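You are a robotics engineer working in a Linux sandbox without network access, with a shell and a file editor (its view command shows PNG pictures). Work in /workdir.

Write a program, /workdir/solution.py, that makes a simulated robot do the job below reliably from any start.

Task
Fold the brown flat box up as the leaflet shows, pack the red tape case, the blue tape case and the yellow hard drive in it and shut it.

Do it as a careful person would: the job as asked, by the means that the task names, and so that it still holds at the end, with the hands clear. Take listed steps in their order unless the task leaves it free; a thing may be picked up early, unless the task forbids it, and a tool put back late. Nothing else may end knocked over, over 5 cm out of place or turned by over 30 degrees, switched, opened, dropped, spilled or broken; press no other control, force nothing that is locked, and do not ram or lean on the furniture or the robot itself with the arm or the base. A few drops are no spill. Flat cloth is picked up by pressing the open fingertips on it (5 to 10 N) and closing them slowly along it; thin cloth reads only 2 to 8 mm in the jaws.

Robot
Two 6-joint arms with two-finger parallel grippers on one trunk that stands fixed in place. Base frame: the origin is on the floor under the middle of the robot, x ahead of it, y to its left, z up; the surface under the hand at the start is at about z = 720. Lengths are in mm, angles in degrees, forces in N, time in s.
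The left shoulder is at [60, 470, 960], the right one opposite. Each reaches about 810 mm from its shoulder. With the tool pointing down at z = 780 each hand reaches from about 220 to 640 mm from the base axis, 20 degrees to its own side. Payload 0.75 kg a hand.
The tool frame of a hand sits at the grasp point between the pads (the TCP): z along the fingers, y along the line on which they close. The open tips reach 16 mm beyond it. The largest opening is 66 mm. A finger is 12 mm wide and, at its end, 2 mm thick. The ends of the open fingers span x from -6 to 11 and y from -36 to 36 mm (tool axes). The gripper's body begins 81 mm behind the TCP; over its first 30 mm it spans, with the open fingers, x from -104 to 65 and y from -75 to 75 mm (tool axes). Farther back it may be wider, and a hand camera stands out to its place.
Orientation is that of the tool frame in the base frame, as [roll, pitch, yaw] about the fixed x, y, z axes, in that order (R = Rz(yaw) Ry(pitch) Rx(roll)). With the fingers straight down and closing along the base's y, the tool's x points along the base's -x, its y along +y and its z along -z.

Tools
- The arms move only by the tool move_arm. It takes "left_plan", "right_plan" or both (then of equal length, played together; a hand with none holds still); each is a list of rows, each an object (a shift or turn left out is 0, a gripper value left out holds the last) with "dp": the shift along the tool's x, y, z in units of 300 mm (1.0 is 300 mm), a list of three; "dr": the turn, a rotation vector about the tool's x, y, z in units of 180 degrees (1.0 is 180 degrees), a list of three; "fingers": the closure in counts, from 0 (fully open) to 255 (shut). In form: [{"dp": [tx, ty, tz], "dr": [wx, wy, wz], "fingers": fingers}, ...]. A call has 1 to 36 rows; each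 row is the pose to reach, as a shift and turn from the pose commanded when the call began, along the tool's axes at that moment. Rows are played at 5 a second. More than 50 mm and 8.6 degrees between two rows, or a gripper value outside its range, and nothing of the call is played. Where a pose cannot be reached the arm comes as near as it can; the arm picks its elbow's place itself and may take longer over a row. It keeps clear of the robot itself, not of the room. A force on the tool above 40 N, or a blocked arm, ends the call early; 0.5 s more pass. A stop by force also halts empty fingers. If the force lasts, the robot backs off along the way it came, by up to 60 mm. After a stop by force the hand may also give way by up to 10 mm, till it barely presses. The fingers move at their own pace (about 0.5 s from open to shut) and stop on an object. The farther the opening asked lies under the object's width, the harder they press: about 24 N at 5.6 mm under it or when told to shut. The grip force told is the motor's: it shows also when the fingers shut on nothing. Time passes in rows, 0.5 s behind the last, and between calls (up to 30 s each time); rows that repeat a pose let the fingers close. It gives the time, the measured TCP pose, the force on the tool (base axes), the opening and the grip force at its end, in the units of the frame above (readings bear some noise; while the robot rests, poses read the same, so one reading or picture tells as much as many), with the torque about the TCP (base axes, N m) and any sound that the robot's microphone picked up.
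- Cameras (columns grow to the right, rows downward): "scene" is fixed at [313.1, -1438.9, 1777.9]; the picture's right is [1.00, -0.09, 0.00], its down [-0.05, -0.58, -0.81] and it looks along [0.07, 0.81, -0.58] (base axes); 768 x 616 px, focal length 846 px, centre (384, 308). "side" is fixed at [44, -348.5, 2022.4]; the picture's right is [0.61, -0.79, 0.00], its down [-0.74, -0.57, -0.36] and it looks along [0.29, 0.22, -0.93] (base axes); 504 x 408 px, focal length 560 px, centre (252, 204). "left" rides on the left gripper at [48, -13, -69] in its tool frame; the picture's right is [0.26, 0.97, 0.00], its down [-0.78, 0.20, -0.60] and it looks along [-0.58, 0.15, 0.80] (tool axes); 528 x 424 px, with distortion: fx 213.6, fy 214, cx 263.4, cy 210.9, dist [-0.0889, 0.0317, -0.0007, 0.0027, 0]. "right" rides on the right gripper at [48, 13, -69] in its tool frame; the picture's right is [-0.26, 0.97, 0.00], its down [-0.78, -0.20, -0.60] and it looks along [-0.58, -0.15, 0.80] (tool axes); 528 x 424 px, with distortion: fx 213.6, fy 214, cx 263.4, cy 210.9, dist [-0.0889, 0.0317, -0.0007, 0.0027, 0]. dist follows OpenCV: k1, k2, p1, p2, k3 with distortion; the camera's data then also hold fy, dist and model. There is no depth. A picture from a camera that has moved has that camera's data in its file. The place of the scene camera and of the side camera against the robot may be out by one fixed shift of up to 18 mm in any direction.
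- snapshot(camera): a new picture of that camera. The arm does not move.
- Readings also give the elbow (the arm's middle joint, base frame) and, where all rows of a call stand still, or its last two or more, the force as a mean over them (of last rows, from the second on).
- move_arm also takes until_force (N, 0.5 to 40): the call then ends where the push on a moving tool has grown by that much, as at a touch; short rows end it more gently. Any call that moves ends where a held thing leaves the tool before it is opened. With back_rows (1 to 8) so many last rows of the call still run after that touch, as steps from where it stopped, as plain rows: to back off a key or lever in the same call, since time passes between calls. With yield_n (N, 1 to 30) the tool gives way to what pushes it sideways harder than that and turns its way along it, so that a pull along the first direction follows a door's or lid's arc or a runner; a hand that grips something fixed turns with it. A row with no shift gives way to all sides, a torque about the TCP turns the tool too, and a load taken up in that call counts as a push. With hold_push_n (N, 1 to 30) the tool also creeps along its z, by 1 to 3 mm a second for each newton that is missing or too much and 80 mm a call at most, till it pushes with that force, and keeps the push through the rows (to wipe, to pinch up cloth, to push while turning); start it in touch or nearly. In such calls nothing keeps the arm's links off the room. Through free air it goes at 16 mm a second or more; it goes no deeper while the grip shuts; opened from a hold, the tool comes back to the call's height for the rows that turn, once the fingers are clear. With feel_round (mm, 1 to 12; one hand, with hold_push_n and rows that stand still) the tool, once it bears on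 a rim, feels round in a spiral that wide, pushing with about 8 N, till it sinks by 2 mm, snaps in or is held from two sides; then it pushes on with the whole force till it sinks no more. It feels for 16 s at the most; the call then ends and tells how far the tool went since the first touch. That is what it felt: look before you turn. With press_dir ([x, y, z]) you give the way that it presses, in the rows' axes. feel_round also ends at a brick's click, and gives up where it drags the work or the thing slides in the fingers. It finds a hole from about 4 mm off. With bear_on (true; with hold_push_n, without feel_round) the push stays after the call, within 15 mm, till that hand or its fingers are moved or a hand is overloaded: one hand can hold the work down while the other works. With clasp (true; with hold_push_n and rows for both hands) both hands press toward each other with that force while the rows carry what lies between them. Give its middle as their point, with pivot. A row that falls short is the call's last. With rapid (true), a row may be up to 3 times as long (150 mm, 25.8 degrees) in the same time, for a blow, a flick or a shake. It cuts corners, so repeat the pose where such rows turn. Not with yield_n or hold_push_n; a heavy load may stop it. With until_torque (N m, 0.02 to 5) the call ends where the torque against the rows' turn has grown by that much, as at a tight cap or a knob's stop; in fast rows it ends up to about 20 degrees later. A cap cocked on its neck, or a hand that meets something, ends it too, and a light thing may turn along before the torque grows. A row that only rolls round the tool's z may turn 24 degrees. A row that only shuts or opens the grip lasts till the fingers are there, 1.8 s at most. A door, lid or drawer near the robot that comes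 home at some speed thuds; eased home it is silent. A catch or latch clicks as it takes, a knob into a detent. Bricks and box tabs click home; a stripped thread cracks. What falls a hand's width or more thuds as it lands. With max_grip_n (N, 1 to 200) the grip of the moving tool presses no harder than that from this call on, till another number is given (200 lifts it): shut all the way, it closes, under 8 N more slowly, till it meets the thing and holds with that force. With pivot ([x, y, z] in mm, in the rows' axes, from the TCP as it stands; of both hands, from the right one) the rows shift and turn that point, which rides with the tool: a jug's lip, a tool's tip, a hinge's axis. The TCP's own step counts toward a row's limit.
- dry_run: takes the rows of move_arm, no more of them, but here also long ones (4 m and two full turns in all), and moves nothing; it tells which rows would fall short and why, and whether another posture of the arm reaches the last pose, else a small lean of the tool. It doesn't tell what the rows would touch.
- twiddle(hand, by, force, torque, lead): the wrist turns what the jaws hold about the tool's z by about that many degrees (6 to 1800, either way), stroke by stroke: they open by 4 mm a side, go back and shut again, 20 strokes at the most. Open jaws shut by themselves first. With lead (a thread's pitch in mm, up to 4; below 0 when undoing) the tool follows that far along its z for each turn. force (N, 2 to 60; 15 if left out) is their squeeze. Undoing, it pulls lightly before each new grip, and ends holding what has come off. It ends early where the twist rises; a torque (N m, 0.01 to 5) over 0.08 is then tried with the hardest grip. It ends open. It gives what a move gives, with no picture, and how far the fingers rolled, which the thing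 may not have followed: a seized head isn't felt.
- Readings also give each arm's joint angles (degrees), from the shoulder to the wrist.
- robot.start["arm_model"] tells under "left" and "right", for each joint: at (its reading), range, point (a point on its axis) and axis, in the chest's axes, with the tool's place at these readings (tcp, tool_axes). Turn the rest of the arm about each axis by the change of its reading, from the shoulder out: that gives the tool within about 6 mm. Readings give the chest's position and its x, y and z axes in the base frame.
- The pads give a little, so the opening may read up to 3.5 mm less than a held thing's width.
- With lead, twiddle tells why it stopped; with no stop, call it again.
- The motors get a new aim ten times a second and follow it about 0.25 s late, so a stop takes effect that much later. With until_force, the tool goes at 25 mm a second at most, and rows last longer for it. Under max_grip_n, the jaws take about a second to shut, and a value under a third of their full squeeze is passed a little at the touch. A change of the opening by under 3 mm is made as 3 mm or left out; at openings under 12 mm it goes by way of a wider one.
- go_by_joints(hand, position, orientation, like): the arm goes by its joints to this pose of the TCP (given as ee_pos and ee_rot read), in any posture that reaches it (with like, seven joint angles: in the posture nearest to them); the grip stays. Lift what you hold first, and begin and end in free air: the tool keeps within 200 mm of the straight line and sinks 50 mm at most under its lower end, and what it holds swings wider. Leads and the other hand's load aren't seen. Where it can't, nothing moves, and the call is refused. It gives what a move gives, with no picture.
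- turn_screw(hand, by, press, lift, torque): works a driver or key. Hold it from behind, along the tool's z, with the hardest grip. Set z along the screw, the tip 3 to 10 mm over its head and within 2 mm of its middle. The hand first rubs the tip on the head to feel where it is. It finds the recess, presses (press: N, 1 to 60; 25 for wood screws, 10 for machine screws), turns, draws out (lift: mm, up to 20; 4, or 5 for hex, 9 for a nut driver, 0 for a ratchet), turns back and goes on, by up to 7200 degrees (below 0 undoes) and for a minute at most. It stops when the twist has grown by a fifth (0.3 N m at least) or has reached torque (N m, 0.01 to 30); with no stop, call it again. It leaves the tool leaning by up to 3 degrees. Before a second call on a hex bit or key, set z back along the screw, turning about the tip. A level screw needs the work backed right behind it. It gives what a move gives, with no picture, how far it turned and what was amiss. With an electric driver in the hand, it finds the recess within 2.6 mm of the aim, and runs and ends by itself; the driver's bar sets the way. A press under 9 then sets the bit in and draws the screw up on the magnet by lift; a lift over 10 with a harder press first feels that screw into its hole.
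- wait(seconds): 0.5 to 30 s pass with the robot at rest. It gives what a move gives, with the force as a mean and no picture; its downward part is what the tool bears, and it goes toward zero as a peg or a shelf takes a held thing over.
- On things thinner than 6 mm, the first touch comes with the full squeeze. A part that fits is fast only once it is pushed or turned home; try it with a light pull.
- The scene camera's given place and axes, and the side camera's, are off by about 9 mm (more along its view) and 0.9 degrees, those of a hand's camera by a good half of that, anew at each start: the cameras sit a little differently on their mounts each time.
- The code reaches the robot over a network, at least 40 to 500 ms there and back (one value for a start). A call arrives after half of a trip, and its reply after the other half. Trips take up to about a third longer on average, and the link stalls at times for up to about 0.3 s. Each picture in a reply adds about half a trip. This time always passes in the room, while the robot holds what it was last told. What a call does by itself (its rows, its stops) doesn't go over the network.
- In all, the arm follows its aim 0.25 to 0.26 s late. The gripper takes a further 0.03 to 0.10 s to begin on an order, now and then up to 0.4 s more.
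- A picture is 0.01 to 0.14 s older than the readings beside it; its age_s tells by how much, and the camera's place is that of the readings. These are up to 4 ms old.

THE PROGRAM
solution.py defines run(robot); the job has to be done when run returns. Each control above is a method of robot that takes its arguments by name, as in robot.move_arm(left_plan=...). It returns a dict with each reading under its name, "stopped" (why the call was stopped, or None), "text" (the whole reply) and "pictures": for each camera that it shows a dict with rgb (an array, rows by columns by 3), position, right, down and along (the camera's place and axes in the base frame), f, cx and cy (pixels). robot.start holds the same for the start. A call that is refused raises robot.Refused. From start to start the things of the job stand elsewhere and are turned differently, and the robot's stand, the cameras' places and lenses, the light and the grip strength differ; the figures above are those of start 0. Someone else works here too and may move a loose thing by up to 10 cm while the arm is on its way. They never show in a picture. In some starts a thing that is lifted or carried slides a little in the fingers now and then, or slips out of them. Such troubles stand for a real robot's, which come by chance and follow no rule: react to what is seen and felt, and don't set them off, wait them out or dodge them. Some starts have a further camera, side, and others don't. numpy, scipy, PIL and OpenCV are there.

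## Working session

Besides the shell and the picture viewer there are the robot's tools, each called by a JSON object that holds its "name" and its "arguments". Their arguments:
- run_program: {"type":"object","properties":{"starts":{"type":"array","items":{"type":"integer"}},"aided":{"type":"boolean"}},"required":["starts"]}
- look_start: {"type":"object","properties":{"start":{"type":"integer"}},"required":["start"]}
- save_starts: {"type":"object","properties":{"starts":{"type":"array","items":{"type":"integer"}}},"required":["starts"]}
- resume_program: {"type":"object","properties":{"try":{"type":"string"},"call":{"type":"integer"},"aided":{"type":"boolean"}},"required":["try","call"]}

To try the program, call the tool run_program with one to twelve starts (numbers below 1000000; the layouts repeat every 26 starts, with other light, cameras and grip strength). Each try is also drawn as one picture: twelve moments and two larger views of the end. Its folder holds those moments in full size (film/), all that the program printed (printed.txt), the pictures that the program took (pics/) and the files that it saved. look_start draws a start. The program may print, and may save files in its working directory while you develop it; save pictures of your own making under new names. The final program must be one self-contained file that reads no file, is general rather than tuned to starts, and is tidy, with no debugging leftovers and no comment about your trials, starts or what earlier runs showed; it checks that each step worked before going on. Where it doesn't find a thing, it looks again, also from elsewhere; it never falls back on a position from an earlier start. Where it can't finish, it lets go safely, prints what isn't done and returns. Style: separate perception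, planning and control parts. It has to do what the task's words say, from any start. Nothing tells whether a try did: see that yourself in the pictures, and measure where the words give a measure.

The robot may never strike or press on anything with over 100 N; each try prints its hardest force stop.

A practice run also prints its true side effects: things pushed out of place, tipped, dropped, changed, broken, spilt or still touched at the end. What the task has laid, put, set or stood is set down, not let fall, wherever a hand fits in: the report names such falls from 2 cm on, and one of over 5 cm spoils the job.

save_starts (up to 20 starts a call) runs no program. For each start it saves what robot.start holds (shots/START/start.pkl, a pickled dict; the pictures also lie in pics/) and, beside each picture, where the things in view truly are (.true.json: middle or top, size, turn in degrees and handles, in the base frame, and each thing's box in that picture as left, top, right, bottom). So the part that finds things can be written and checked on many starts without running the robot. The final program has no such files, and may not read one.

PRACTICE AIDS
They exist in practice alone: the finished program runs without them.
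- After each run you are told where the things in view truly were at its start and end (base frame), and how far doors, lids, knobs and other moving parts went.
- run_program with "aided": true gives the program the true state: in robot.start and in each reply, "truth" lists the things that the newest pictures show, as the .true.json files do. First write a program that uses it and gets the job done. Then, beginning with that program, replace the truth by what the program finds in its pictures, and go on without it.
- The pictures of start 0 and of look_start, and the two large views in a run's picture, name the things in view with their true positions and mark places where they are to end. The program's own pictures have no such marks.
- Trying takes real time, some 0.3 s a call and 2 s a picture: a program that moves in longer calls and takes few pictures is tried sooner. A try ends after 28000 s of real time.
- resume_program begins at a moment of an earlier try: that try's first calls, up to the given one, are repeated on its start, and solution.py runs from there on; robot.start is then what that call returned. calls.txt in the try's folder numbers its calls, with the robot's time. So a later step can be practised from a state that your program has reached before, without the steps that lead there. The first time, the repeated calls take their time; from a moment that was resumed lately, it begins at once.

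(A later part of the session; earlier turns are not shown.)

```bash
cd /workdir/src; cat 45_eyes.py
```

```text
# ======================================================================================================
# Perception: calibration, and keeping the scene up to date
# ======================================================================================================

def camera_pose(picture):
    u, _, vt = np.linalg.svd(np.array([picture["right"], picture["down"], picture["along"]], float).T)
    return pose(picture["position"], u @ vt)


class Calibration:
    """The joints' offsets and the cameras' mounts, fitted to pictures of the flat blank together with its place."""

    def __init__(self, start):
        self.mounts = {name: (inv(read_pose(start, name)) if name in SIDES else np.eye(4)) @ camera_pose(picture)
                       for name, picture in start["pictures"].items()}
        self.rows = {key: row for row, key in enumerate([*self.mounts, *(side + " joints" for side in SIDES)])}
        self.spread = np.array([np.repeat([3.5, 0.35] if name in SIDES else [12, 0.7], 3) for name in self.mounts] + [[1.5] * 6] * 2)
        self.errors, self.sightings = np.zeros(self.spread.shape), []

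    def offset(self, side):
        return self.errors[self.rows[side + " joints"]]

    def count(self, camera):
        return sum(name == camera for name, *_ in self.sightings)

    def camera(self, name, joints):
        mount = self.mounts[name] @ shift_of(self.errors[self.rows[name]])
        return tool_pose(name, joints[name] + self.offset(name)) @ mount if name in SIDES else mount

    def add(self, name, joints, seen, information):
        """Takes in a camera's pose in the blank's frame, as fitted to one picture."""
        covariance = np.linalg.inv(information + 1e-6 * np.eye(6)) + np.diag(np.repeat([0.5, 0.1] if name in SIDES else [0.3, 0.02], 3) ** 2)
        self.sightings.append((name, joints, seen, np.linalg.cholesky(np.linalg.inv(covariance)).T))

    def solve(self, box):
        """Gives the pose of the blank, from a guess."""
        def misfits(x):
            self.errors = x[3:].reshape(-1, 6)
            return np.concatenate([(self.errors / self.spread).ravel()] + [
                weight @ numbers_of(inv(lying(x[:3]) @ seen) @ self.camera(name, joints)) for name, joints, seen, weight in self.sightings])

        x = least_squares(misfits, np.concatenate([place_of(box), self.errors.ravel()]), loss="soft_l1", f_scale=2.0).x
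        self.errors = x[3:].reshape(-1, 6)
        return lying(x[:3])


class Shot(NamedTuple):
    """A picture, with the read joint angles and openings of both arms."""
    name: str
    picture: dict
    joints: dict
    gaps: dict


class Eyes:
    """Takes pictures and writes what they show into the scene."""

    def __init__(self, rig, scene, start):
        self.rig, self.scene, self.calibration = rig, scene, Calibration(start)
        self.survey = [self.shot(name, picture) for name, picture in start["pictures"].items()]
        self.fixed = [name for name in start["pictures"] if name not in SIDES]
        self.greys = {name: [] for name in start["pictures"]}
        self.last_angles, self.box_lost = np.zeros(len(CREASES)), False
        for shot in self.survey:
            self.learn_grey(shot)

    def shot(self, name, picture=None):
        picture, arms = picture or self.rig.picture(name), self.rig.arms
        return Shot(name, picture, {side: arms[side].q for side in SIDES}, {side: arms[side].gap for side in SIDES})

    def view(self, shot):
        grey = np.median(self.greys[shot.name] or [np.zeros(2)], 0)
        view = View(shot.name, shot.picture, self.calibration.camera(shot.name, shot.joints), grey)
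        solids = [block.corners for block in (STAND, self.scene.bystanders.get("leaflet", STAND))]
        for side in SIDES:
            solids += arm_solids(side, shot.joints[side] + self.calibration.offset(side), shot.gaps[side])[:2 if side == shot.name else None]
        view.hide(solids, 9 if shot.name in SIDES else 4)
        return view

    def views_of(self, point):
        """New views from the fixed cameras, and from the hands' cameras that face a point."""
        joints = {side: arm.q for side, arm in self.rig.arms.items()}
        def faces(side):
            local = apply(inv(self.calibration.camera(side, joints)), point)
            return np.linalg.norm(local) < min(1.9 * local[2], 480) and local[1] < 0.5 * local[2]
        return [self.view(self.shot(name)) for name in [*filter(faces, SIDES), *filter(self.calibration.count, self.fixed)]]

    # ---- the first look round

    def begin_survey(self):
        """Forgets the pictures so far, and starts again from new ones."""
        self.survey, self.calibration.sightings = [self.shot(name) for name in self.calibration.mounts], []

    def learn_grey(self, shot):
        """Notes the tint that a camera gives the table, which is the least warm of the large things on it."""
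        view = self.view(shot)
        pixels = view.project(grid(range(230, 700, 10), range(-500, 350, 10), [TABLE]))
        pixels = pixels[view.sample(view.known * view.lit, pixels) > 0.95].astype(int)
        if len(pixels) > 200:
            tints = view.tint[pixels[:, 1], pixels[:, 0]] + np.median(self.greys[shot.name] or [np.zeros(2)], 0)
            self.greys[shot.name].append(np.median(tints[np.argsort(tints.sum(1))][len(tints) // 20:len(tints) * 2 // 5], 0))

    def find_blank(self):
        """Searches the whole table for the flat blank and for the leaflet. Tells whether the blank is there."""
        views, shape, x = [self.view(shot) for shot in self.survey], BoxShape(), BoxShape.numbers(Scene())
        x[:3] = 450, -100, 180
        self.scene.box = lying(search(shape.probes(x, views, 14), x[:3], (220, 400, 180), (15, 15, 7.5), play=2)[0])
        self.find_leaflet()
        seen = [self.calibrate(shot) for shot in self.survey]
        self.find_leaflet()
        return any(seen)

    def find_leaflet(self):
        self.scene.bystanders.pop("leaflet", None)
        if leaflet := find_leaflet([self.view(shot) for shot in self.survey], place_of(self.scene.box)):
            self.scene.bystanders["leaflet"] = leaflet

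    def sight_blank(self, shot):
        """The pose of a picture's camera in the blank's frame, and the fit that gave it."""
        view, shape = self.view(shot), BoxShape()
        x, _ = find_box(shape, [view], BoxShape.numbers(self.scene), (54, 54, 8) if shot.name in SIDES else (135, 135, 8))
        view.slack = np.repeat([30, 5] if shot.name in SIDES else [20, 1], 3)
        found = fit(shape, [view], x, np.full(len(x), 1e-3), (16, 10, 6, 3, 2))
        return inv(lying(x[:3])) @ found.cameras[0], found

    def calibrate(self, shot):
        """Improves the calibration by a picture of the flat blank. Tells whether the picture showed it."""
        seen, found = self.sight_blank(shot)
        if found.found < max(50, 0.55 * found.sought):
            return False
        self.calibration.add(shot.name, shot.joints, seen, found.information[-6:, -6:])
        self.scene.box = self.calibration.solve(self.scene.box)
        for side, arm in self.rig.arms.items():
            arm.offset = self.calibration.offset(side)
        self.learn_grey(shot)
        return True

    def calibrate_by(self, *cameras):
        for name in cameras:
            self.survey.append(self.shot(name))
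            self.calibrate(self.survey[-1])

    def calibrated(self):
        return all(self.calibration.count(side) >= 4 for side in SIDES)

    def blank_stayed(self):
        """Whether the blank lies in the same place in all pictures from each fixed camera."""
        for name in self.fixed:
            views, x = [self.view(shot) for shot in self.survey if shot.name == name], BoxShape.numbers(self.scene)
            places = [x[:3] for x, score in (find_box(BoxShape(), [view], x, (110, 110, 24)) for view in views) if score > 25]
            if places and np.ptp(places, axis=0).max() > 7:
                return False
        return True

    def map_table(self):
        """Places the leaflet, the items and the other things from all the pictures of the look round."""
        self.survey = [shot for shot in self.survey if self.calibration.count(shot.name)]
        self.find_leaflet()
        views = [self.view(shot) for shot in self.survey]
        for name in ITEM_SIZES:
            self.place_item(name, views)
        for view in views:
            view.hide([block.corners for block in self.scene.panel_blocks(PANELS)], 4)
        self.scene.edge = find_edge(views)
        self.scene.bystanders.update(find_bystanders(views, self.scene.edge, self.scene.items.values()))

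    # ---- the box

    def check_box(self, views):
        """Measures the box's place. Tells whether the views show it folded as it was."""
        found = locate_box(views, BoxShape.numbers(self.scene), NAMES)
        if found:
            self.scene.move_box(lying(found.x[:3]))
        return bool(found)

    def study_box(self, views, touched, wide=False):
        """Measures the box's place and its creases. Tells whether the views leave no doubt about those touched."""
        scene, x = self.scene, BoxShape.numbers(self.scene)
        scene.worked |= {name for name in CREASES for other in touched
                         if other in (name, PANELS[name].parent) or name == PANELS[other].parent}
        if wide:
            x, _ = find_box(BoxShape(), views, x, (216, 216, 100))
        steady = [name for name in NAMES if name not in carried_by(*touched)]
        found = locate_box(views, x, steady) or locate_box(views, x, NAMES) or wide and locate_box(views, x, BODY)
        self.box_lost = not found
        if not found:
            return False
        shares = (0, 0.5, 1) if len(touched) > 1 else (0,)
        guesses = [np.concatenate([found.x[:3], x[3:] + (self.last_angles - x[3:]) * share]) for share in shares]
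        loose = (scene.worked - scene.fast).union(touched)
        x, lead = read_creases(seen_by(views, found), guesses, touched, loose)
        found = fit(BoxShape(), views, x, np.array([3, 3, 1] + [6 if name in loose else 0.1 for name in CREASES]), (4, 2, 2))
        scene.move_box(lying(found.x[:3]))
        scene.angles.update(zip(CREASES, found.x[3:]))
        self.last_angles = found.x[3:]
        return lead > 3

    # ---- the items

    def place_item(self, name, views):
        """Finds an item near where it was, or else anywhere on the table. Tells whether the views show it."""
        if name in self.scene.packed:
            self.check_box(views)
        scene, shape = self.scene, ItemShape(name, BoxShape.poses(BoxShape.numbers(self.scene)))
        last = [place_of(scene.items[name])] if name in scene.items else []
        for middle, spans in [(place[:2], (40, 40)) for place in last] + [((470, -40), (280, 500))]:
            found = shape.find(views, last, middle, spans)
            support = CARD if scene.within_box(found.x) else BOARD * (found.x[3] > TABLE + 4)
            found = shape.levelled(views, found, TABLE + support)
            if shape.shown(views, found):
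                turned = any(abs(wrap(found.x[2] - place[2])) > 90 for place in last)
                scene.set_item(name, shape.poses(found.x)[0] @ pose(R=rz(180 * turned)))
                return True
        return False
```

```bash
cd /workdir/src; cat 70_hands.py
```

```text
class Hands:
    """The moves that all steps share: going to the work, landing, holding the box down and sliding it."""

    def __init__(self, rig, eyes, scene):
        self.rig, self.eyes, self.scene = rig, eyes, scene
        self.arms = rig.arms
        self.hold = None        # the plan of the hand that holds the box down
        self.board_home = None  # where the work board belongs, while it is drawn aside

    def on_box(self, keys):
        return [key.moved(self.scene.box) for key in keys]

    def travel(self, side, q, item=None):
        arm = self.arms[side]
        if np.abs(q - arm.aim - arm.offset).max() > 1.5:
            for stop in route(side, arm.joints, q, arm.gap, self.scene, self.arms[OTHER[side]].shape, item):
                self.rig.jump(side, stop)

    def park(self, side):
        self.travel(side, joints_for(side, PARK[side]))

    def clear_of(self, choice):
        """Parks the other hand if it is idle and in the way of a plan."""
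        other = OTHER[choice.plan.side]
        if not (self.hold and self.hold.side == other) and choice.shape.distance_to_arm(self.arms[other].shape) < 55:
            self.park(other)

    def go_to(self, choice, item=None):
        """Takes a hand to where its plan hovers."""
        self.clear_of(choice)
        self.travel(choice.plan.side, choice.joints[0], item)

    def land(self, side, key, press=0.0, within=1.5):
        """Comes down on a key from where the hand hovers."""
        if abs(key.gap - self.arms[side].wanted_gap) > 6:
            self.rig.grip(side, key.gap, rows=2)
        self.rig.follow(side, [key.above(HOVER), key.above(8)], step=20, max_grip_n=200)
        self.rig.settle(side, within)
        self.rig.follow(side, [key.above(4), key] + [key.pressing(press)] * (press > 0), step=4)

    def rise(self, side, gap=None, height=HOVER):
        key = self.arms[side].key.above(0)
        free = key._replace(gap=key.gap if gap is None else gap)
        self.rig.follow(side, [key, key.above(3), free.above(6), free.above(12), free.above(height)], step=20, max_grip_n=200)

    def let_go(self):
        if self.hold:
            side, self.hold = self.hold.side, None
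            self.rise(side, height=HOVER + 15)

    def recover(self):
        """After a mishap: frees the hands and looks again."""
        self.come_free()
        try:
            self.inspect()
        except Mishap as mishap:
            print(f"looking again: {mishap}")

    def retire(self):
        """Frees the hands and takes them away from the work."""
        self.come_free()
        for side in SIDES * 2:
            try:
                self.park(side)
            except Mishap as mishap:
                print(f"parking the {side} hand: {mishap}")

    def come_free(self):
        """Opens the hands that are at the work, and draws them back and up; one that holds the box goes last."""
        holding, self.hold = self.hold and self.hold.side, None
        for side in sorted(SIDES, key=lambda side: side == holding):
            if self.near_box(side):
                for back in (35, 0):
                    with contextlib.suppress(Mishap):
                        self.withdraw(side, back)
                        break

    def near_box(self, side):
        fingers = self.arms[side].shape.fingers
        return fingers[:, 2].min() < TABLE + 70 or min(block.distance(fingers).min() for block in self.scene.panel_blocks(PANELS)) < 25

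    def withdraw(self, side, back):
        arm = self.arms[side]
        self.rig.follow(side, [arm.key.above(0)], fingers=False)
        self.rig.grip(side, min(arm.gap + 18, OPEN))
        key = backed_off(arm.key, back)
        self.rig.follow(side, [key, key.above(max(TABLE + 90 - apply(key.pose, TIP)[2], 15))], step=15)

    def spares_hold(self, choice):
        return not self.hold or (choice.plan.side != self.hold.side and choice.shape.distance_to_arm(self.arms[self.hold.side].shape) > 25)

    def look_round(self, target, creases, read):
        """Looks at a point of the box's frame, from one place after another, until the views can be read."""
        views, been = [], []
        for _ in range(4):
            shunned = np.vstack([*been, self.arms[self.hold.side].shape.hand if self.hold else np.zeros((0, 3))])
            plans = self.with_travel(view_plans(self.scene, target, creases, shunned))
            choice = next(filter(self.spares_hold, Options(plans, self.scene).ranked(self.scene)), None)
            if choice:
                self.go_to(choice)
                if self.arms[choice.plan.side].gap < OPEN - 12:
                    self.rig.grip(choice.plan.side, OPEN, rows=1)
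                been.append(apply(self.scene.box, choice.plan.style))
            views += self.eyes.views_of(apply(self.scene.box, target))
            if read(views):
                return True
            if not choice or len(been) > 1:
                self.let_go()
        return False

    def inspect(self, *touched):
        """Measures the box's place and its creases, above all those that were just worked on."""
        for wide in (False, True):
            if self.look_round(middle_of(self.scene, touched), touched, lambda views: self.eyes.study_box(views, touched, wide)):
                return
            if not self.eyes.box_lost:
                return print("the pictures leave doubt about the box")
            for side in SIDES:
                self.park(side)
        raise Stuck("the box cannot be made out")

    def find_item(self, name):
        """Measures where an item lies; if it is not where it was, looks all over the table."""
        scene = self.scene
        last = [apply(inv(scene.box), scene.items[name][:3, 3])] if name in scene.items else []
        for target in last + [[0, y, 0] for y in (-300, -100, 150)]:
            if self.look_round(np.array(target), (), lambda views: self.eyes.place_item(name, views)):
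                return
        raise Stuck(f"the {name} is not to be seen")

    def with_travel(self, plans):
        """The same plans, dearer by the way that each hand has to go."""
        def way(plan):
            distance, angle = apart(self.arms[plan.side].pose, self.scene.box @ plan.keys[0].pose)
            return min(distance / 150 + angle / 30, 3.0)
        return [plan._replace(cost=plan.cost + way(plan)) for plan in plans]

    def pick(self, step, needed=0.0):
        """Picks the plans of a step, keeping the present hold if it will do. None if there are none."""
        step = step._replace(work=self.with_travel(step.plans(self.scene)))
        keeping = any(plan is self.hold for plan in step.hold)
        return (keeping and Chooser(step._replace(hold=[self.hold]), self.scene).pick(self.scene, 3)
                or Chooser(step, self.scene).pick(self.scene, needed))

    def prepare(self, step, *later):
        """Makes room for a step, and if it can for later ones too; sets the holding hand and brings the working
        one over its work. Gives that hand's plan."""
        moves, looks = 0, 0
        while moves < 5 and looks < 5:
            pick = self.pick(step, SCANT)
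            if not pick or pick.room < (2 if moves == 0 else 0 if moves < 3 else SCANT):
                if (later and self.make_room(room_for(self.scene, [step, *later])) or self.make_room(room_for(self.scene, [step]))
                        or not pick and (self.draw_board_aside(step) or self.make_room(room_for(self.scene, [step]), SCANT))):
                    moves += 1
                    continue
            if not pick:
                raise OutOfReach("no hand can get at the work")
            planned, looks = self.scene.pose_of(step.item), looks + 1
            if not (pick.hold and pick.hold.plan is self.hold):
                self.let_go()
                if pick.hold and not self.take_hold(pick.hold, planned, looks > 2):
                    continue
            if self.arrive(pick.work, planned, step.item, looks > 2):
                return pick.work.plan
            self.let_go()
        raise Mishap("things do not stay where they are seen")

    def arrive(self, choice, planned, item=None, trusting=False):
        """Takes a hand over its work and looks. Tells whether the box, or the item, is still where it was.

        If the box cannot be made out from there, it is looked at from elsewhere, unless that has just been done.
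        """
        self.go_to(choice, item)
        views = self.eyes.views_of(apply(self.arms[choice.plan.side].pose, TIP + [0, 0, HOVER]))
        if item and not self.eyes.place_item(item, views) and not trusting:
            self.find_item(item)
            return False
        if not item and not self.eyes.check_box(views) and not trusting:
            self.inspect()
            return False
        distance, angle = apart(planned, self.scene.pose_of(item))
        return distance < 14 and angle < (8 if item else 4)

    def take_hold(self, choice, planned, trusting):
        if not self.arrive(choice, planned, trusting=trusting):
            return False
        self.land(choice.plan.side, self.on_box(choice.plan.keys)[-1], press=HOLD, within=4)
        self.hold = choice.plan
        return True

    def find_room(self, scene, rating, least=0.0):
        grips = list(wall_grip_plans(scene))
        return better_place(scene, rating, self.with_travel(grips or FLOOR_HANDLES), bool(grips), least)

    def make_room(self, rating, least=0.0):
        """Slides the box to the nearest place that a rating gives enough room. Tells whether there is one."""
        found = self.find_room(self.scene, rating, least)
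        if found:
            way, choice = found
            self.let_go()
            if self.arrive(choice, self.scene.box):
                key = choice.plan.keys[1]
                self.slide_box(choice.plan.side, key, way, press=0 if key.gap else HOLD)
        return bool(found)

    def slide_box(self, side, key, way, press):
        self.land(side, key.moved(self.scene.box), press=press, within=3)
        if not press:
            self.rig.grip(side, 0)
        self.rig.follow(side, [key.pressing(press).moved(lying(place)) for place in way], step=16, turn=4, fingers=False)
        self.scene.move_box(lying(way[-1]))
        self.rig.grip(side, key.gap, rows=2)
        self.rise(side)
        self.inspect()

    def drag(self, name, shift, touches, force):
        """Sets a hand on an item or beside it, and draws along what it presses on."""
        plan = self.prepare(Step(lambda there: list(drag_plans(there, name, shift, touches)), item=name))
        start = plan.style.moved(self.scene.items[name])
        self.land(plan.side, start, press=force, within=2)
        self.rig.follow(plan.side, [start.moved(pose(shift)).pressing(force)], step=6)
        self.rise(plan.side)

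    def draw_board_aside(self, step):
        """Where the work board leaves a step no room, it is drawn aside for a while. Tells whether that helps."""
        scene = self.scene
        if step.item or self.board_home or len(scene.on_board()) < len(ITEM_SIZES):
            return False
        for shift in board_shifts(scene):
            there = copy.deepcopy(scene)
            there.move_board(pose(shift))
            if self.find_room(there, room_for(there, [step])):
                self.board_home = scene.bystanders["board"]
                self.draw_board(self.board_home.pose[:3, 3] + shift)
                return True
        return False

    def draw_board(self, goal):
        """Draws the work board toward a goal. The outermost item on it shows how far it has come."""
        scene = self.scene
        if len(scene.on_board()) < 2:
            raise Mishap("the work board cannot be made out")
        (handle, *_, witness), shift = scene.on_board(), goal - scene.bystanders["board"].pose[:3, 3]
        self.find_item(witness)
        self.drag(handle, shift, board_grips(), BOARD_DRAG)
        scene.move_board(pose(shift))
        expected = scene.items[witness]
        self.find_item(witness)
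        seen, scene.items[witness] = scene.items[witness], expected
        scene.move_board(lying(place_of(seen)) @ inv(lying(place_of(expected))))


FLOOR_HANDLES = [plan for plan in hold_plans([(0, 0), (60, 0)]) if plan.cost < 3.5]


class Worker:
    """What the parts of the job share."""

    def __init__(self, hands):
        self.hands, self.rig, self.eyes, self.scene = hands, hands.rig, hands.eyes, hands.scene
        self.angles = hands.scene.angles

    def until(self, done, attempt, what, tries):
        """Repeats an attempt until the pictures show that it is done."""
        for _ in range(tries):
            if done():
                return
            try:
                attempt()
            except Mishap as mishap:
                print(f"{what}: {mishap}")
                self.hands.recover()
        if not done():
            raise Stuck(f"could not {what}")


class Surveyor(Worker):
    """The first look round: it calibrates arms and cameras on the flat blank, and finds the other things."""

    def survey(self):
        self.mapped = False
        self.until(lambda: self.mapped, self.attempt, "make out the flat box", 3)
        for name in ITEM_SIZES:
            if name not in self.scene.items:
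                self.hands.find_item(name)

    def attempt(self):
        hands, eyes = self.hands, self.eyes
        found = eyes.find_blank()
        for side in SIDES:
            hands.park(side)
        if not found:
            return eyes.begin_survey()
        eyes.calibrate_by(*eyes.fixed)
        eyes.find_leaflet()
        for side in SIDES:
            for choice in survey_choices(self.scene, side, 7):
                hands.travel(side, choice.joints[0])
                eyes.calibrate_by(side)
            hands.park(side)
        eyes.calibrate_by(*eyes.fixed)
        if not eyes.blank_stayed() or not eyes.calibrated():
            return eyes.begin_survey()
        eyes.map_table()
        self.mapped = True
```

```bash
cd /workdir/src; cat 80_fold.py 90_run.py
```

```text
# ======================================================================================================
# The job
# ======================================================================================================

SQUEEZE, EDGE_PINCH = 8, 11
PINCH_DEPTHS = {"side": 4.0, "top": 4.0, "wing": 5.0, "tuck": 6.0}     # a flat flap is held by jaws so much narrower
SETTING = 8.0       # seconds for which a crease is held bent, so that it springs back less


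LOCKED = {"front": 88.5, "top": 84.0, "inner": 95.0, **dict.fromkeys(["left side", "right side", "left front ear", "right front ear"], 90.0)}
SPRUNG = {"front": 45.0, "top": 72.0, "inner": 37.0}


def spring_back(angle):
    """Where a crease comes to rest after it has been bent to this angle."""
    return max(0.62 * angle - 8, 0.0)


class Folder(Worker):
    """The folding steps of the leaflet."""

    def bend_to(self, name, goal, attempt, what, tries):
        """Works on a crease until it rests at a goal. An attempt that ends just short of the goal lowers it a little."""
        def lenient():
            nonlocal goal
            attempt()
            goal -= 1.5 * (goal - 8 < self.scene.bend(name) < goal)

        self.until(lambda: self.scene.bend(name) >= goal, lenient, what, tries)

    # ---- sides, wings and the tuck flap

    def fold_flap(self, name, goal, end):
        def attempt():
            plan = self.hands.prepare(Step(list(flap_plans(name, self.scene.bend(name), end))))
            self.roll_flap(plan.side, plan.style, name, end)
            self.hands.inspect(name)

        self.bend_to(name, goal, attempt, f"fold the {name} up", 14)

    def fold_sides(self):
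        for name in ("right side", "left side"):
            self.fold_flap(name, 85, 160)

    def crease_lid_flaps(self):
        """The wings and the tuck flap are bent while the lid lies flat, where a finger can hold it down."""
        for name in ("right wing", "left wing"):
            self.fold_flap(name, 87, 150)
        self.fold_flap("tuck", 45, 100)
        self.scene.fast.update(["right wing", "left wing", "tuck"])

    def roll_flap(self, side, jaws, name, end):
        arm, length, rest = self.rig.arms[side], flap_length(name), max(self.scene.bend(name), 0.0)
        start = flap_start(jaws, length, rest)
        self.hands.land(side, start.moved(self.scene.box), press=9 if rest <= FLAT else 14)
        try:
            roll = flap_roll(jaws, length, rest, start.gap - 5, end)
            if rest <= FLAT:
                self.lift_flat_flap(side, jaws, name, rest)
            else:
                self.turn_raised_flap(side, roll)
            self.expect(name, max(spring_back(max(roll)), rest), max(roll))
        except Mishap as mishap:
            print(f"the {name}: {mishap}")
        arm.wanted_gap = arm.gap
        if arm.gap > 14 or rest > FLAT:
            self.release_flap(side, jaws)
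        self.hands.rise(side)

    def release_flap(self, side, jaws):
        """Hands that still have the flap between their fingers would take the box along, so this is seen through."""
        arm = self.rig.arms[side]
        for _ in range(3):
            try:
                keys = flap_release(jaws, inv(self.scene.box) @ arm.pose, min(arm.gap, OPEN))
                return self.rig.follow(side, self.hands.on_box(keys), max_grip_n=200)
            except Mishap as mishap:
                print(f"letting a flap go: {mishap}")
                arm.wanted_gap = arm.gap

    def expect(self, name, bend, furthest):
        """Notes where a flap should have come to rest. The ears of a side that was laid on the floor stand out."""
        self.angles[name] += bend - self.scene.bend(name)
        if furthest > 140:
            self.angles.update({ear: -25.0 for ear in EARS if PANELS[ear].parent == name})

    def lift_flat_flap(self, side, jaws, name, rest):
        """The jaws feel for the edge gently, and then keep their opening, so that they cannot snap shut."""
        arm, length = self.rig.arms[side], flap_length(name)
        self.rig.grip(side, 0, force=EDGE_PINCH, rows=1)
        if arm.gap < length - 5:
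            raise Mishap("the finger missed the edge")
        keys = self.hands.on_box(flap_roll(jaws, length, rest, arm.gap, 180).values())
        out = (self.scene.box @ jaws.crease)[:3, 0]
        shift = pose(out * ((apply(arm.pose, TIP) - apply(keys[0].pose, TIP)) @ out))
        self.scene.box, keys = shift @ self.scene.box, [key.moved(shift) for key in keys]
        self.rig.follow(side, keys[:2], turn=3, fingers=False)
        if arm.gap < length - 6:
            raise Mishap("the edge slipped")
        arm.wanted_gap = arm.gap - PINCH_DEPTHS[name.split()[-1]]
        self.rig.follow(side, keys[2:], turn=9, fingers=False, max_grip_n=200)

    def turn_raised_flap(self, side, roll):
        tight = lambda low, high, by: self.hands.on_box([key._replace(gap=key.gap - by) for angle, key in roll.items()
                                                         if low <= angle < high])
        self.rig.follow(side, tight(0, 113, 5), turn=5, max_grip_n=SQUEEZE)
        if max(roll) >= 113:
            self.rig.follow(side, tight(113, 180, 2.5), max_grip_n=200)
            self.rig.call("wait", seconds=SETTING)

    # ---- the ears

    def ear_step(self, name):
        return Step(list(ear_plans(name, self.ear_start(name))), HOLDS + FRONT_HOLDS)

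    def ear_start(self, name):
        """An angle that is safely outside an ear. A side wall that leans out takes the ear's top along."""
        lean = max(90 - self.angles[PANELS[name].parent], 0)
        return self.angles[name] - np.interp(self.angles[name], [0, 40], [20 + lean, 14])

    def fold_ears(self):
        def attempt():
            plan = self.hands.prepare(*(self.ear_step(ear) for ear in ears[ears.index(name):]))
            way = lambda *span: self.hands.on_box(ear_way(name, plan.style, np.linspace(*span)))
            keys = way(self.ear_start(name), EAR_END, 14)
            self.rig.grip(plan.side, keys[0].gap, rows=1)
            self.rig.follow(plan.side, [keys[0].above(HOVER + 10), keys[0].above(15)], step=20)
            self.rig.follow(plan.side, keys, dwell=10)
            back = way(EAR_END, 62, 5)
            self.rig.follow(plan.side, back + [back[-1].above(HOVER + 10)], step=20)
            self.angles[name] = 78.0
            self.hands.inspect(name)

        ears = sorted(EARS, key=lambda name: "front" in name)
        for name in ears:
            self.bend_to(name, 62, attempt, f"turn the {name} in", 6)
        self.hands.let_go()

    # ---- the front

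    def front_rolled(self):
        return self.angles["front"] > 80 and self.scene.bend("top") > 160

    def close_front(self):
        """The front holds only once its tabs have clicked home."""
        def attempt():
            if self.front_rolled():
                jaws = self.hands.prepare(Step(list(front_plans(28)), REAR_HOLDS)).style
                self.rig.follow("left", [Squeeze.of(jaws).down[0].moved(self.scene.box).above(HOVER + 10)], step=20)
            else:
                self.fold_flap("top", 56, 122)
                self.bend_to("front", 16, self.lift_front, "lift the front wall", 5)
                jaws = self.hands.prepare(Step(list(front_plans(self.angles["front"])), REAR_HOLDS)).style
                self.roll_front(jaws, self.angles["front"])
            self.seat_front(jaws)
            self.hands.inspect("front", "top", "inner")

        self.rig.heard = ""
        self.until(lambda: self.front_rolled() and "click" in self.rig.heard, attempt, "lock the front wall", 7)
        self.angles.update(LOCKED)
        self.scene.fast.update(LOCKED)

    def lift_front(self):
        top = self.scene.bend("top")
        jaws = self.hands.prepare(Step(list(front_lift_plans(top)), REAR_HOLDS), Step(list(front_plans(28)), REAR_HOLDS)).style
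        keys = self.hands.on_box(front_lift(jaws, top))
        self.rig.grip("left", keys[0].gap, rows=1)
        self.rig.follow("left", [backed_off(keys[0], 60), keys[0]], step=15)
        self.rig.grip("left", 0)
        self.rig.follow("left", keys[1:] + keys[-1:] * 5 + [keys[4], backed_off(keys[3], 0)], step=8, fingers=False)
        self.rig.grip("left", 34, rows=2)
        self.rig.follow("left", [backed_off(keys[3], 50)], step=20, fingers=False)
        self.angles["front"] = 28.0
        self.hands.inspect("front", "top")

    def roll_front(self, jaws, rest):
        keys = self.hands.on_box(front_raise(jaws, rest) + front_roll(jaws))
        self.rig.grip("left", OPEN, rows=1)
        self.rig.follow("left", keys[:2], step=20)
        self.rig.settle("left", 2.0)
        self.rig.follow("left", keys[2:], step=8)

    def seat_front(self, jaws):
        hands, rig, side = self.hands, self.rig, "left"
        for height in (9, 7, 11):
            squeeze = Squeeze.of(jaws, height)
            rig.follow(side, hands.on_box(squeeze.down), step=4, dwell=1)
            rig.settle(side, 2.5)
            rig.follow(side, hands.on_box(squeeze.shut), step=3, dwell=3)
            for _ in range(5):
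                if 11 < rig.arms[side].gap < 25:
                    rig.follow(side, hands.on_box(squeeze.rock), step=4, dwell=2)
            if rig.arms[side].gap <= 11:
                break
            rig.follow(side, [rig.arms[side].key.above(0)])
            rig.grip(side, 40, rows=2)
        rig.follow(side, hands.on_box(squeeze.seat), step=4, dwell=2)
        rig.grip(side, 0, force=12)
        self.angles.update(LOCKED if "click" in rig.heard else SPRUNG)
        rig.follow(side, [rig.arms[side].key.above(2)])
        rig.grip(side, 30, rows=2)
        hands.rise(side, 30)

    # ---- the back wall and the lid

    def square_back_ears(self):
        def attempt():
            plan = self.hands.prepare(Step(list(ear_squaring_plans(name, self.angles[name])), HOLDS))
            way = lambda *span: self.hands.on_box(ear_squaring(name, plan.style, np.linspace(*span)))
            end = next(ends)
            keys = way(self.angles[name] - 16, end, 10)
            self.hands.land(plan.side, keys[0], within=2)
            self.rig.follow(plan.side, keys[1:])
            self.rig.settle(plan.side, 2)
            back = way(end, 76, 6)
            self.rig.follow(plan.side, back + [back[-1].above(HOVER)], step=20)
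            self.angles[name] = 92.0
            self.hands.inspect(name)

        for name in ("right back ear", "left back ear"):
            ends = iter(SQUARE_END + np.array([0, 5, 8, 8, 8]))
            self.bend_to(name, 85, attempt, f"square the {name}", 5)

    def raise_lid(self):
        def attempt():
            rest = self.angles["back"]
            plan = self.hands.prepare(Step(list(lid_lift_plans(rest)), HOLDS))
            side, end = plan.side, plan.style[3]
            way = lambda *span: self.hands.on_box(lid_lift(plan.style, np.linspace(*span)))
            first = way(rest, rest, 1)[0]._replace(push=NO_PUSH)
            self.rig.grip(side, first.gap, rows=1)
            self.rig.follow(side, [backed_off(first, HOVER), first], step=20)
            self.rig.grip(side, 0, force=16)
            self.rig.follow(side, way(rest, end, 12)[1:], step=20, fingers=False, dwell=10)
            back = [key._replace(push=NO_PUSH) for key in way(end, spring_back(end), 5)]
            self.rig.follow(side, back, step=20, fingers=False)
            self.rig.grip(side, first.gap, rows=2)
            self.rig.follow(side, [backed_off(back[-1], 45)], step=20)
            self.angles["back"] = spring_back(end)
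            self.hands.inspect("back", "lid")

        self.bend_to("back", 25, attempt, "raise the back wall", 5)
        self.hands.let_go()

    def lid_turn(self):
        return self.angles["back"] + self.angles["lid"]

    def shut(self):
        attempt = lambda: self.press_lid() if self.lid_turn() > AJAR + 4 else self.lower_lid()
        self.until(lambda: self.lid_turn() > 176, attempt, "shut the lid", 7)

    def lower_lid(self):
        hands, rig, rest, right = self.hands, self.rig, self.lid_turn(), self.rig.arms["right"]
        jaws = hands.prepare(Step(list(lid_sweep_plans(rest)), list(stop_plans(self.angles["tuck"])))).style
        way = lambda *span: hands.on_box(lid_sweep(jaws, np.linspace(*span)))
        keys, plan, stop = way(rest - 22, 142, 16), hands.hold, rig.arms["left"].key.above(0)
        rig.grip("right", 0, rows=1)
        rig.follow("right", [backed_off(keys[0], 110), keys[0].above(0), *keys[1:]], step=15)
        hands.hold = None
        rig.follow("left", [stop, stop.above(4), backed_off(stop.above(4), 70)], step=20)
        aim = AJAR - 6
        for _ in range(4):
            rig.follow("right", way(aim, aim, 1), step=4)
            turn = turn_under(jaws, inv(self.scene.box) @ right.pose, right.gap)
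            if AJAR - 7 < turn < AJAR + 2:
                break
            aim += AJAR - 3 - turn
        self.angles.update(back=90.0, lid=turn - 90)
        self.tuck_in(plan.style, jaws)

    def tuck_in(self, jaws, sweeping):
        """The left hand bends the tuck flap in against the right one, and takes the lid down with it."""
        rig, rest, turn, box = self.rig, self.angles["tuck"], self.lid_turn(), self.scene.box
        left, right, across, extra = rig.arms["left"], rig.arms["right"], box[:3, 1], 0.0
        backstop = right.key

        def push(*keys, **options):
            keys = [key.moved(pose(across * extra) @ box) for key in keys]
            stops = [backstop._replace(push=-across * (key.push @ across) - 3 * UP) for key in keys]
            rig.follow_both({"left": keys, "right": stops}, step=5, **options)

        clear = on_tuck(jaws, turn, rest - 30, 16).moved(box)
        rig.grip("left", clear.gap, rows=1)
        rig.follow("left", [backed_off(clear, 30), clear], step=20)
        rig.settle("left", 2.5)
        push(on_tuck(jaws, turn, rest, 16), on_tuck(jaws, turn, (rest + TUCK_IN) / 2, 16, (-9, -3)),
             on_tuck(jaws, AJAR, TUCK_IN, 0, (-11, -3)), dwell=2)
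        for _ in range(3):
            short = (right.miss - left.miss) @ across - extra
            if short < 2.5:
                break
            extra += short
            push(on_tuck(jaws, AJAR, TUCK_IN, 0, (-11, -3)))
        for _ in range(3):
            push(on_tuck(jaws, TUCKED, TUCK_IN, 0, (-11, -6)))
            if left.miss[2] < 7:
                break
            extra += 4
            push(on_tuck(jaws, AJAR, TUCK_IN, 0, (-11, -3)))
        key, home = left.key.above(0), on_shut_lid(jaws).moved(box)
        behind = self.hands.on_box(lid_sweep(sweeping, [TUCKED - 3]))[0]
        rig.follow_both({"left": [key.above(2), backed_off(key.above(2), 34)], "right": [backstop.above(0), behind]})
        rig.grip("left", 0)
        rig.follow("left", [home.above(42), home.above(24)], step=20)
        rig.follow("left", [home.above(12).pressing(6), home.pressing(12)], step=5)
        rig.call("wait", seconds=30)
        rig.follow("right", [right.key.above(0), backed_off(right.key, 45)])
        self.release_lid("left")

    def release_lid(self, side):
        self.hands.rise(side)
        self.angles.update(back=88.0, lid=91.0, tuck=88.0)
        self.hands.inspect("back", "lid", "tuck")

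    def press_lid(self):
        plan = self.hands.prepare(Step(list(lid_press_plans())))
        key = self.hands.on_box(plan.keys)[-1]
        self.rig.grip(plan.side, 0, rows=1)
        self.rig.follow(plan.side, [key.above(HOVER + 25), key.above(35)], step=20)
        self.rig.follow(plan.side, [key.above(20).pressing(6), key.pressing(14)], step=5)
        self.rig.call("wait", seconds=20)
        self.release_lid(plan.side)


HOLDS = list(hold_plans([(0, 0), (0, -40), (0, 45), (45, 0), (-45, 0), (50, -35), (-50, -35)]))
FRONT_HOLDS = [plan._replace(cost=plan.cost + 5) for plan in hold_plans([(0, -98), (0, -145), (50, -145), (-50, -145)], ["left"])]
REAR_HOLDS = list(hold_plans([(0, 30), (0, 48), (40, 40), (-40, 40)], ["right"]))
def job(hands):
    """The steps of the job, in their order."""
    folder = Folder(hands)
    return {"look round": Surveyor(hands).survey, "fold the sides up": folder.fold_sides,
            "turn the ears in": folder.fold_ears, "lock the front wall": folder.close_front,
            "bend the lid's flaps": folder.crease_lid_flaps, "square the back ears": folder.square_back_ears,
            "raise the back wall": folder.raise_lid, "pack the box": Packer(hands).pack, "shut the box": folder.shut}


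def run(robot):
    rig, scene = Rig(robot), Scene()
    hands = Hands(rig, Eyes(rig, scene, robot.start), scene)
    steps = job(hands)
    try:
        for what, step in list(steps.items()):
            step()
            del steps[what]
        print("The box is folded, packed and shut.")
    except (Stuck, Mishap) as trouble:
        print(f"Stopped: {trouble}. Not done: {', '.join(steps)}.")
    hands.retire()
```

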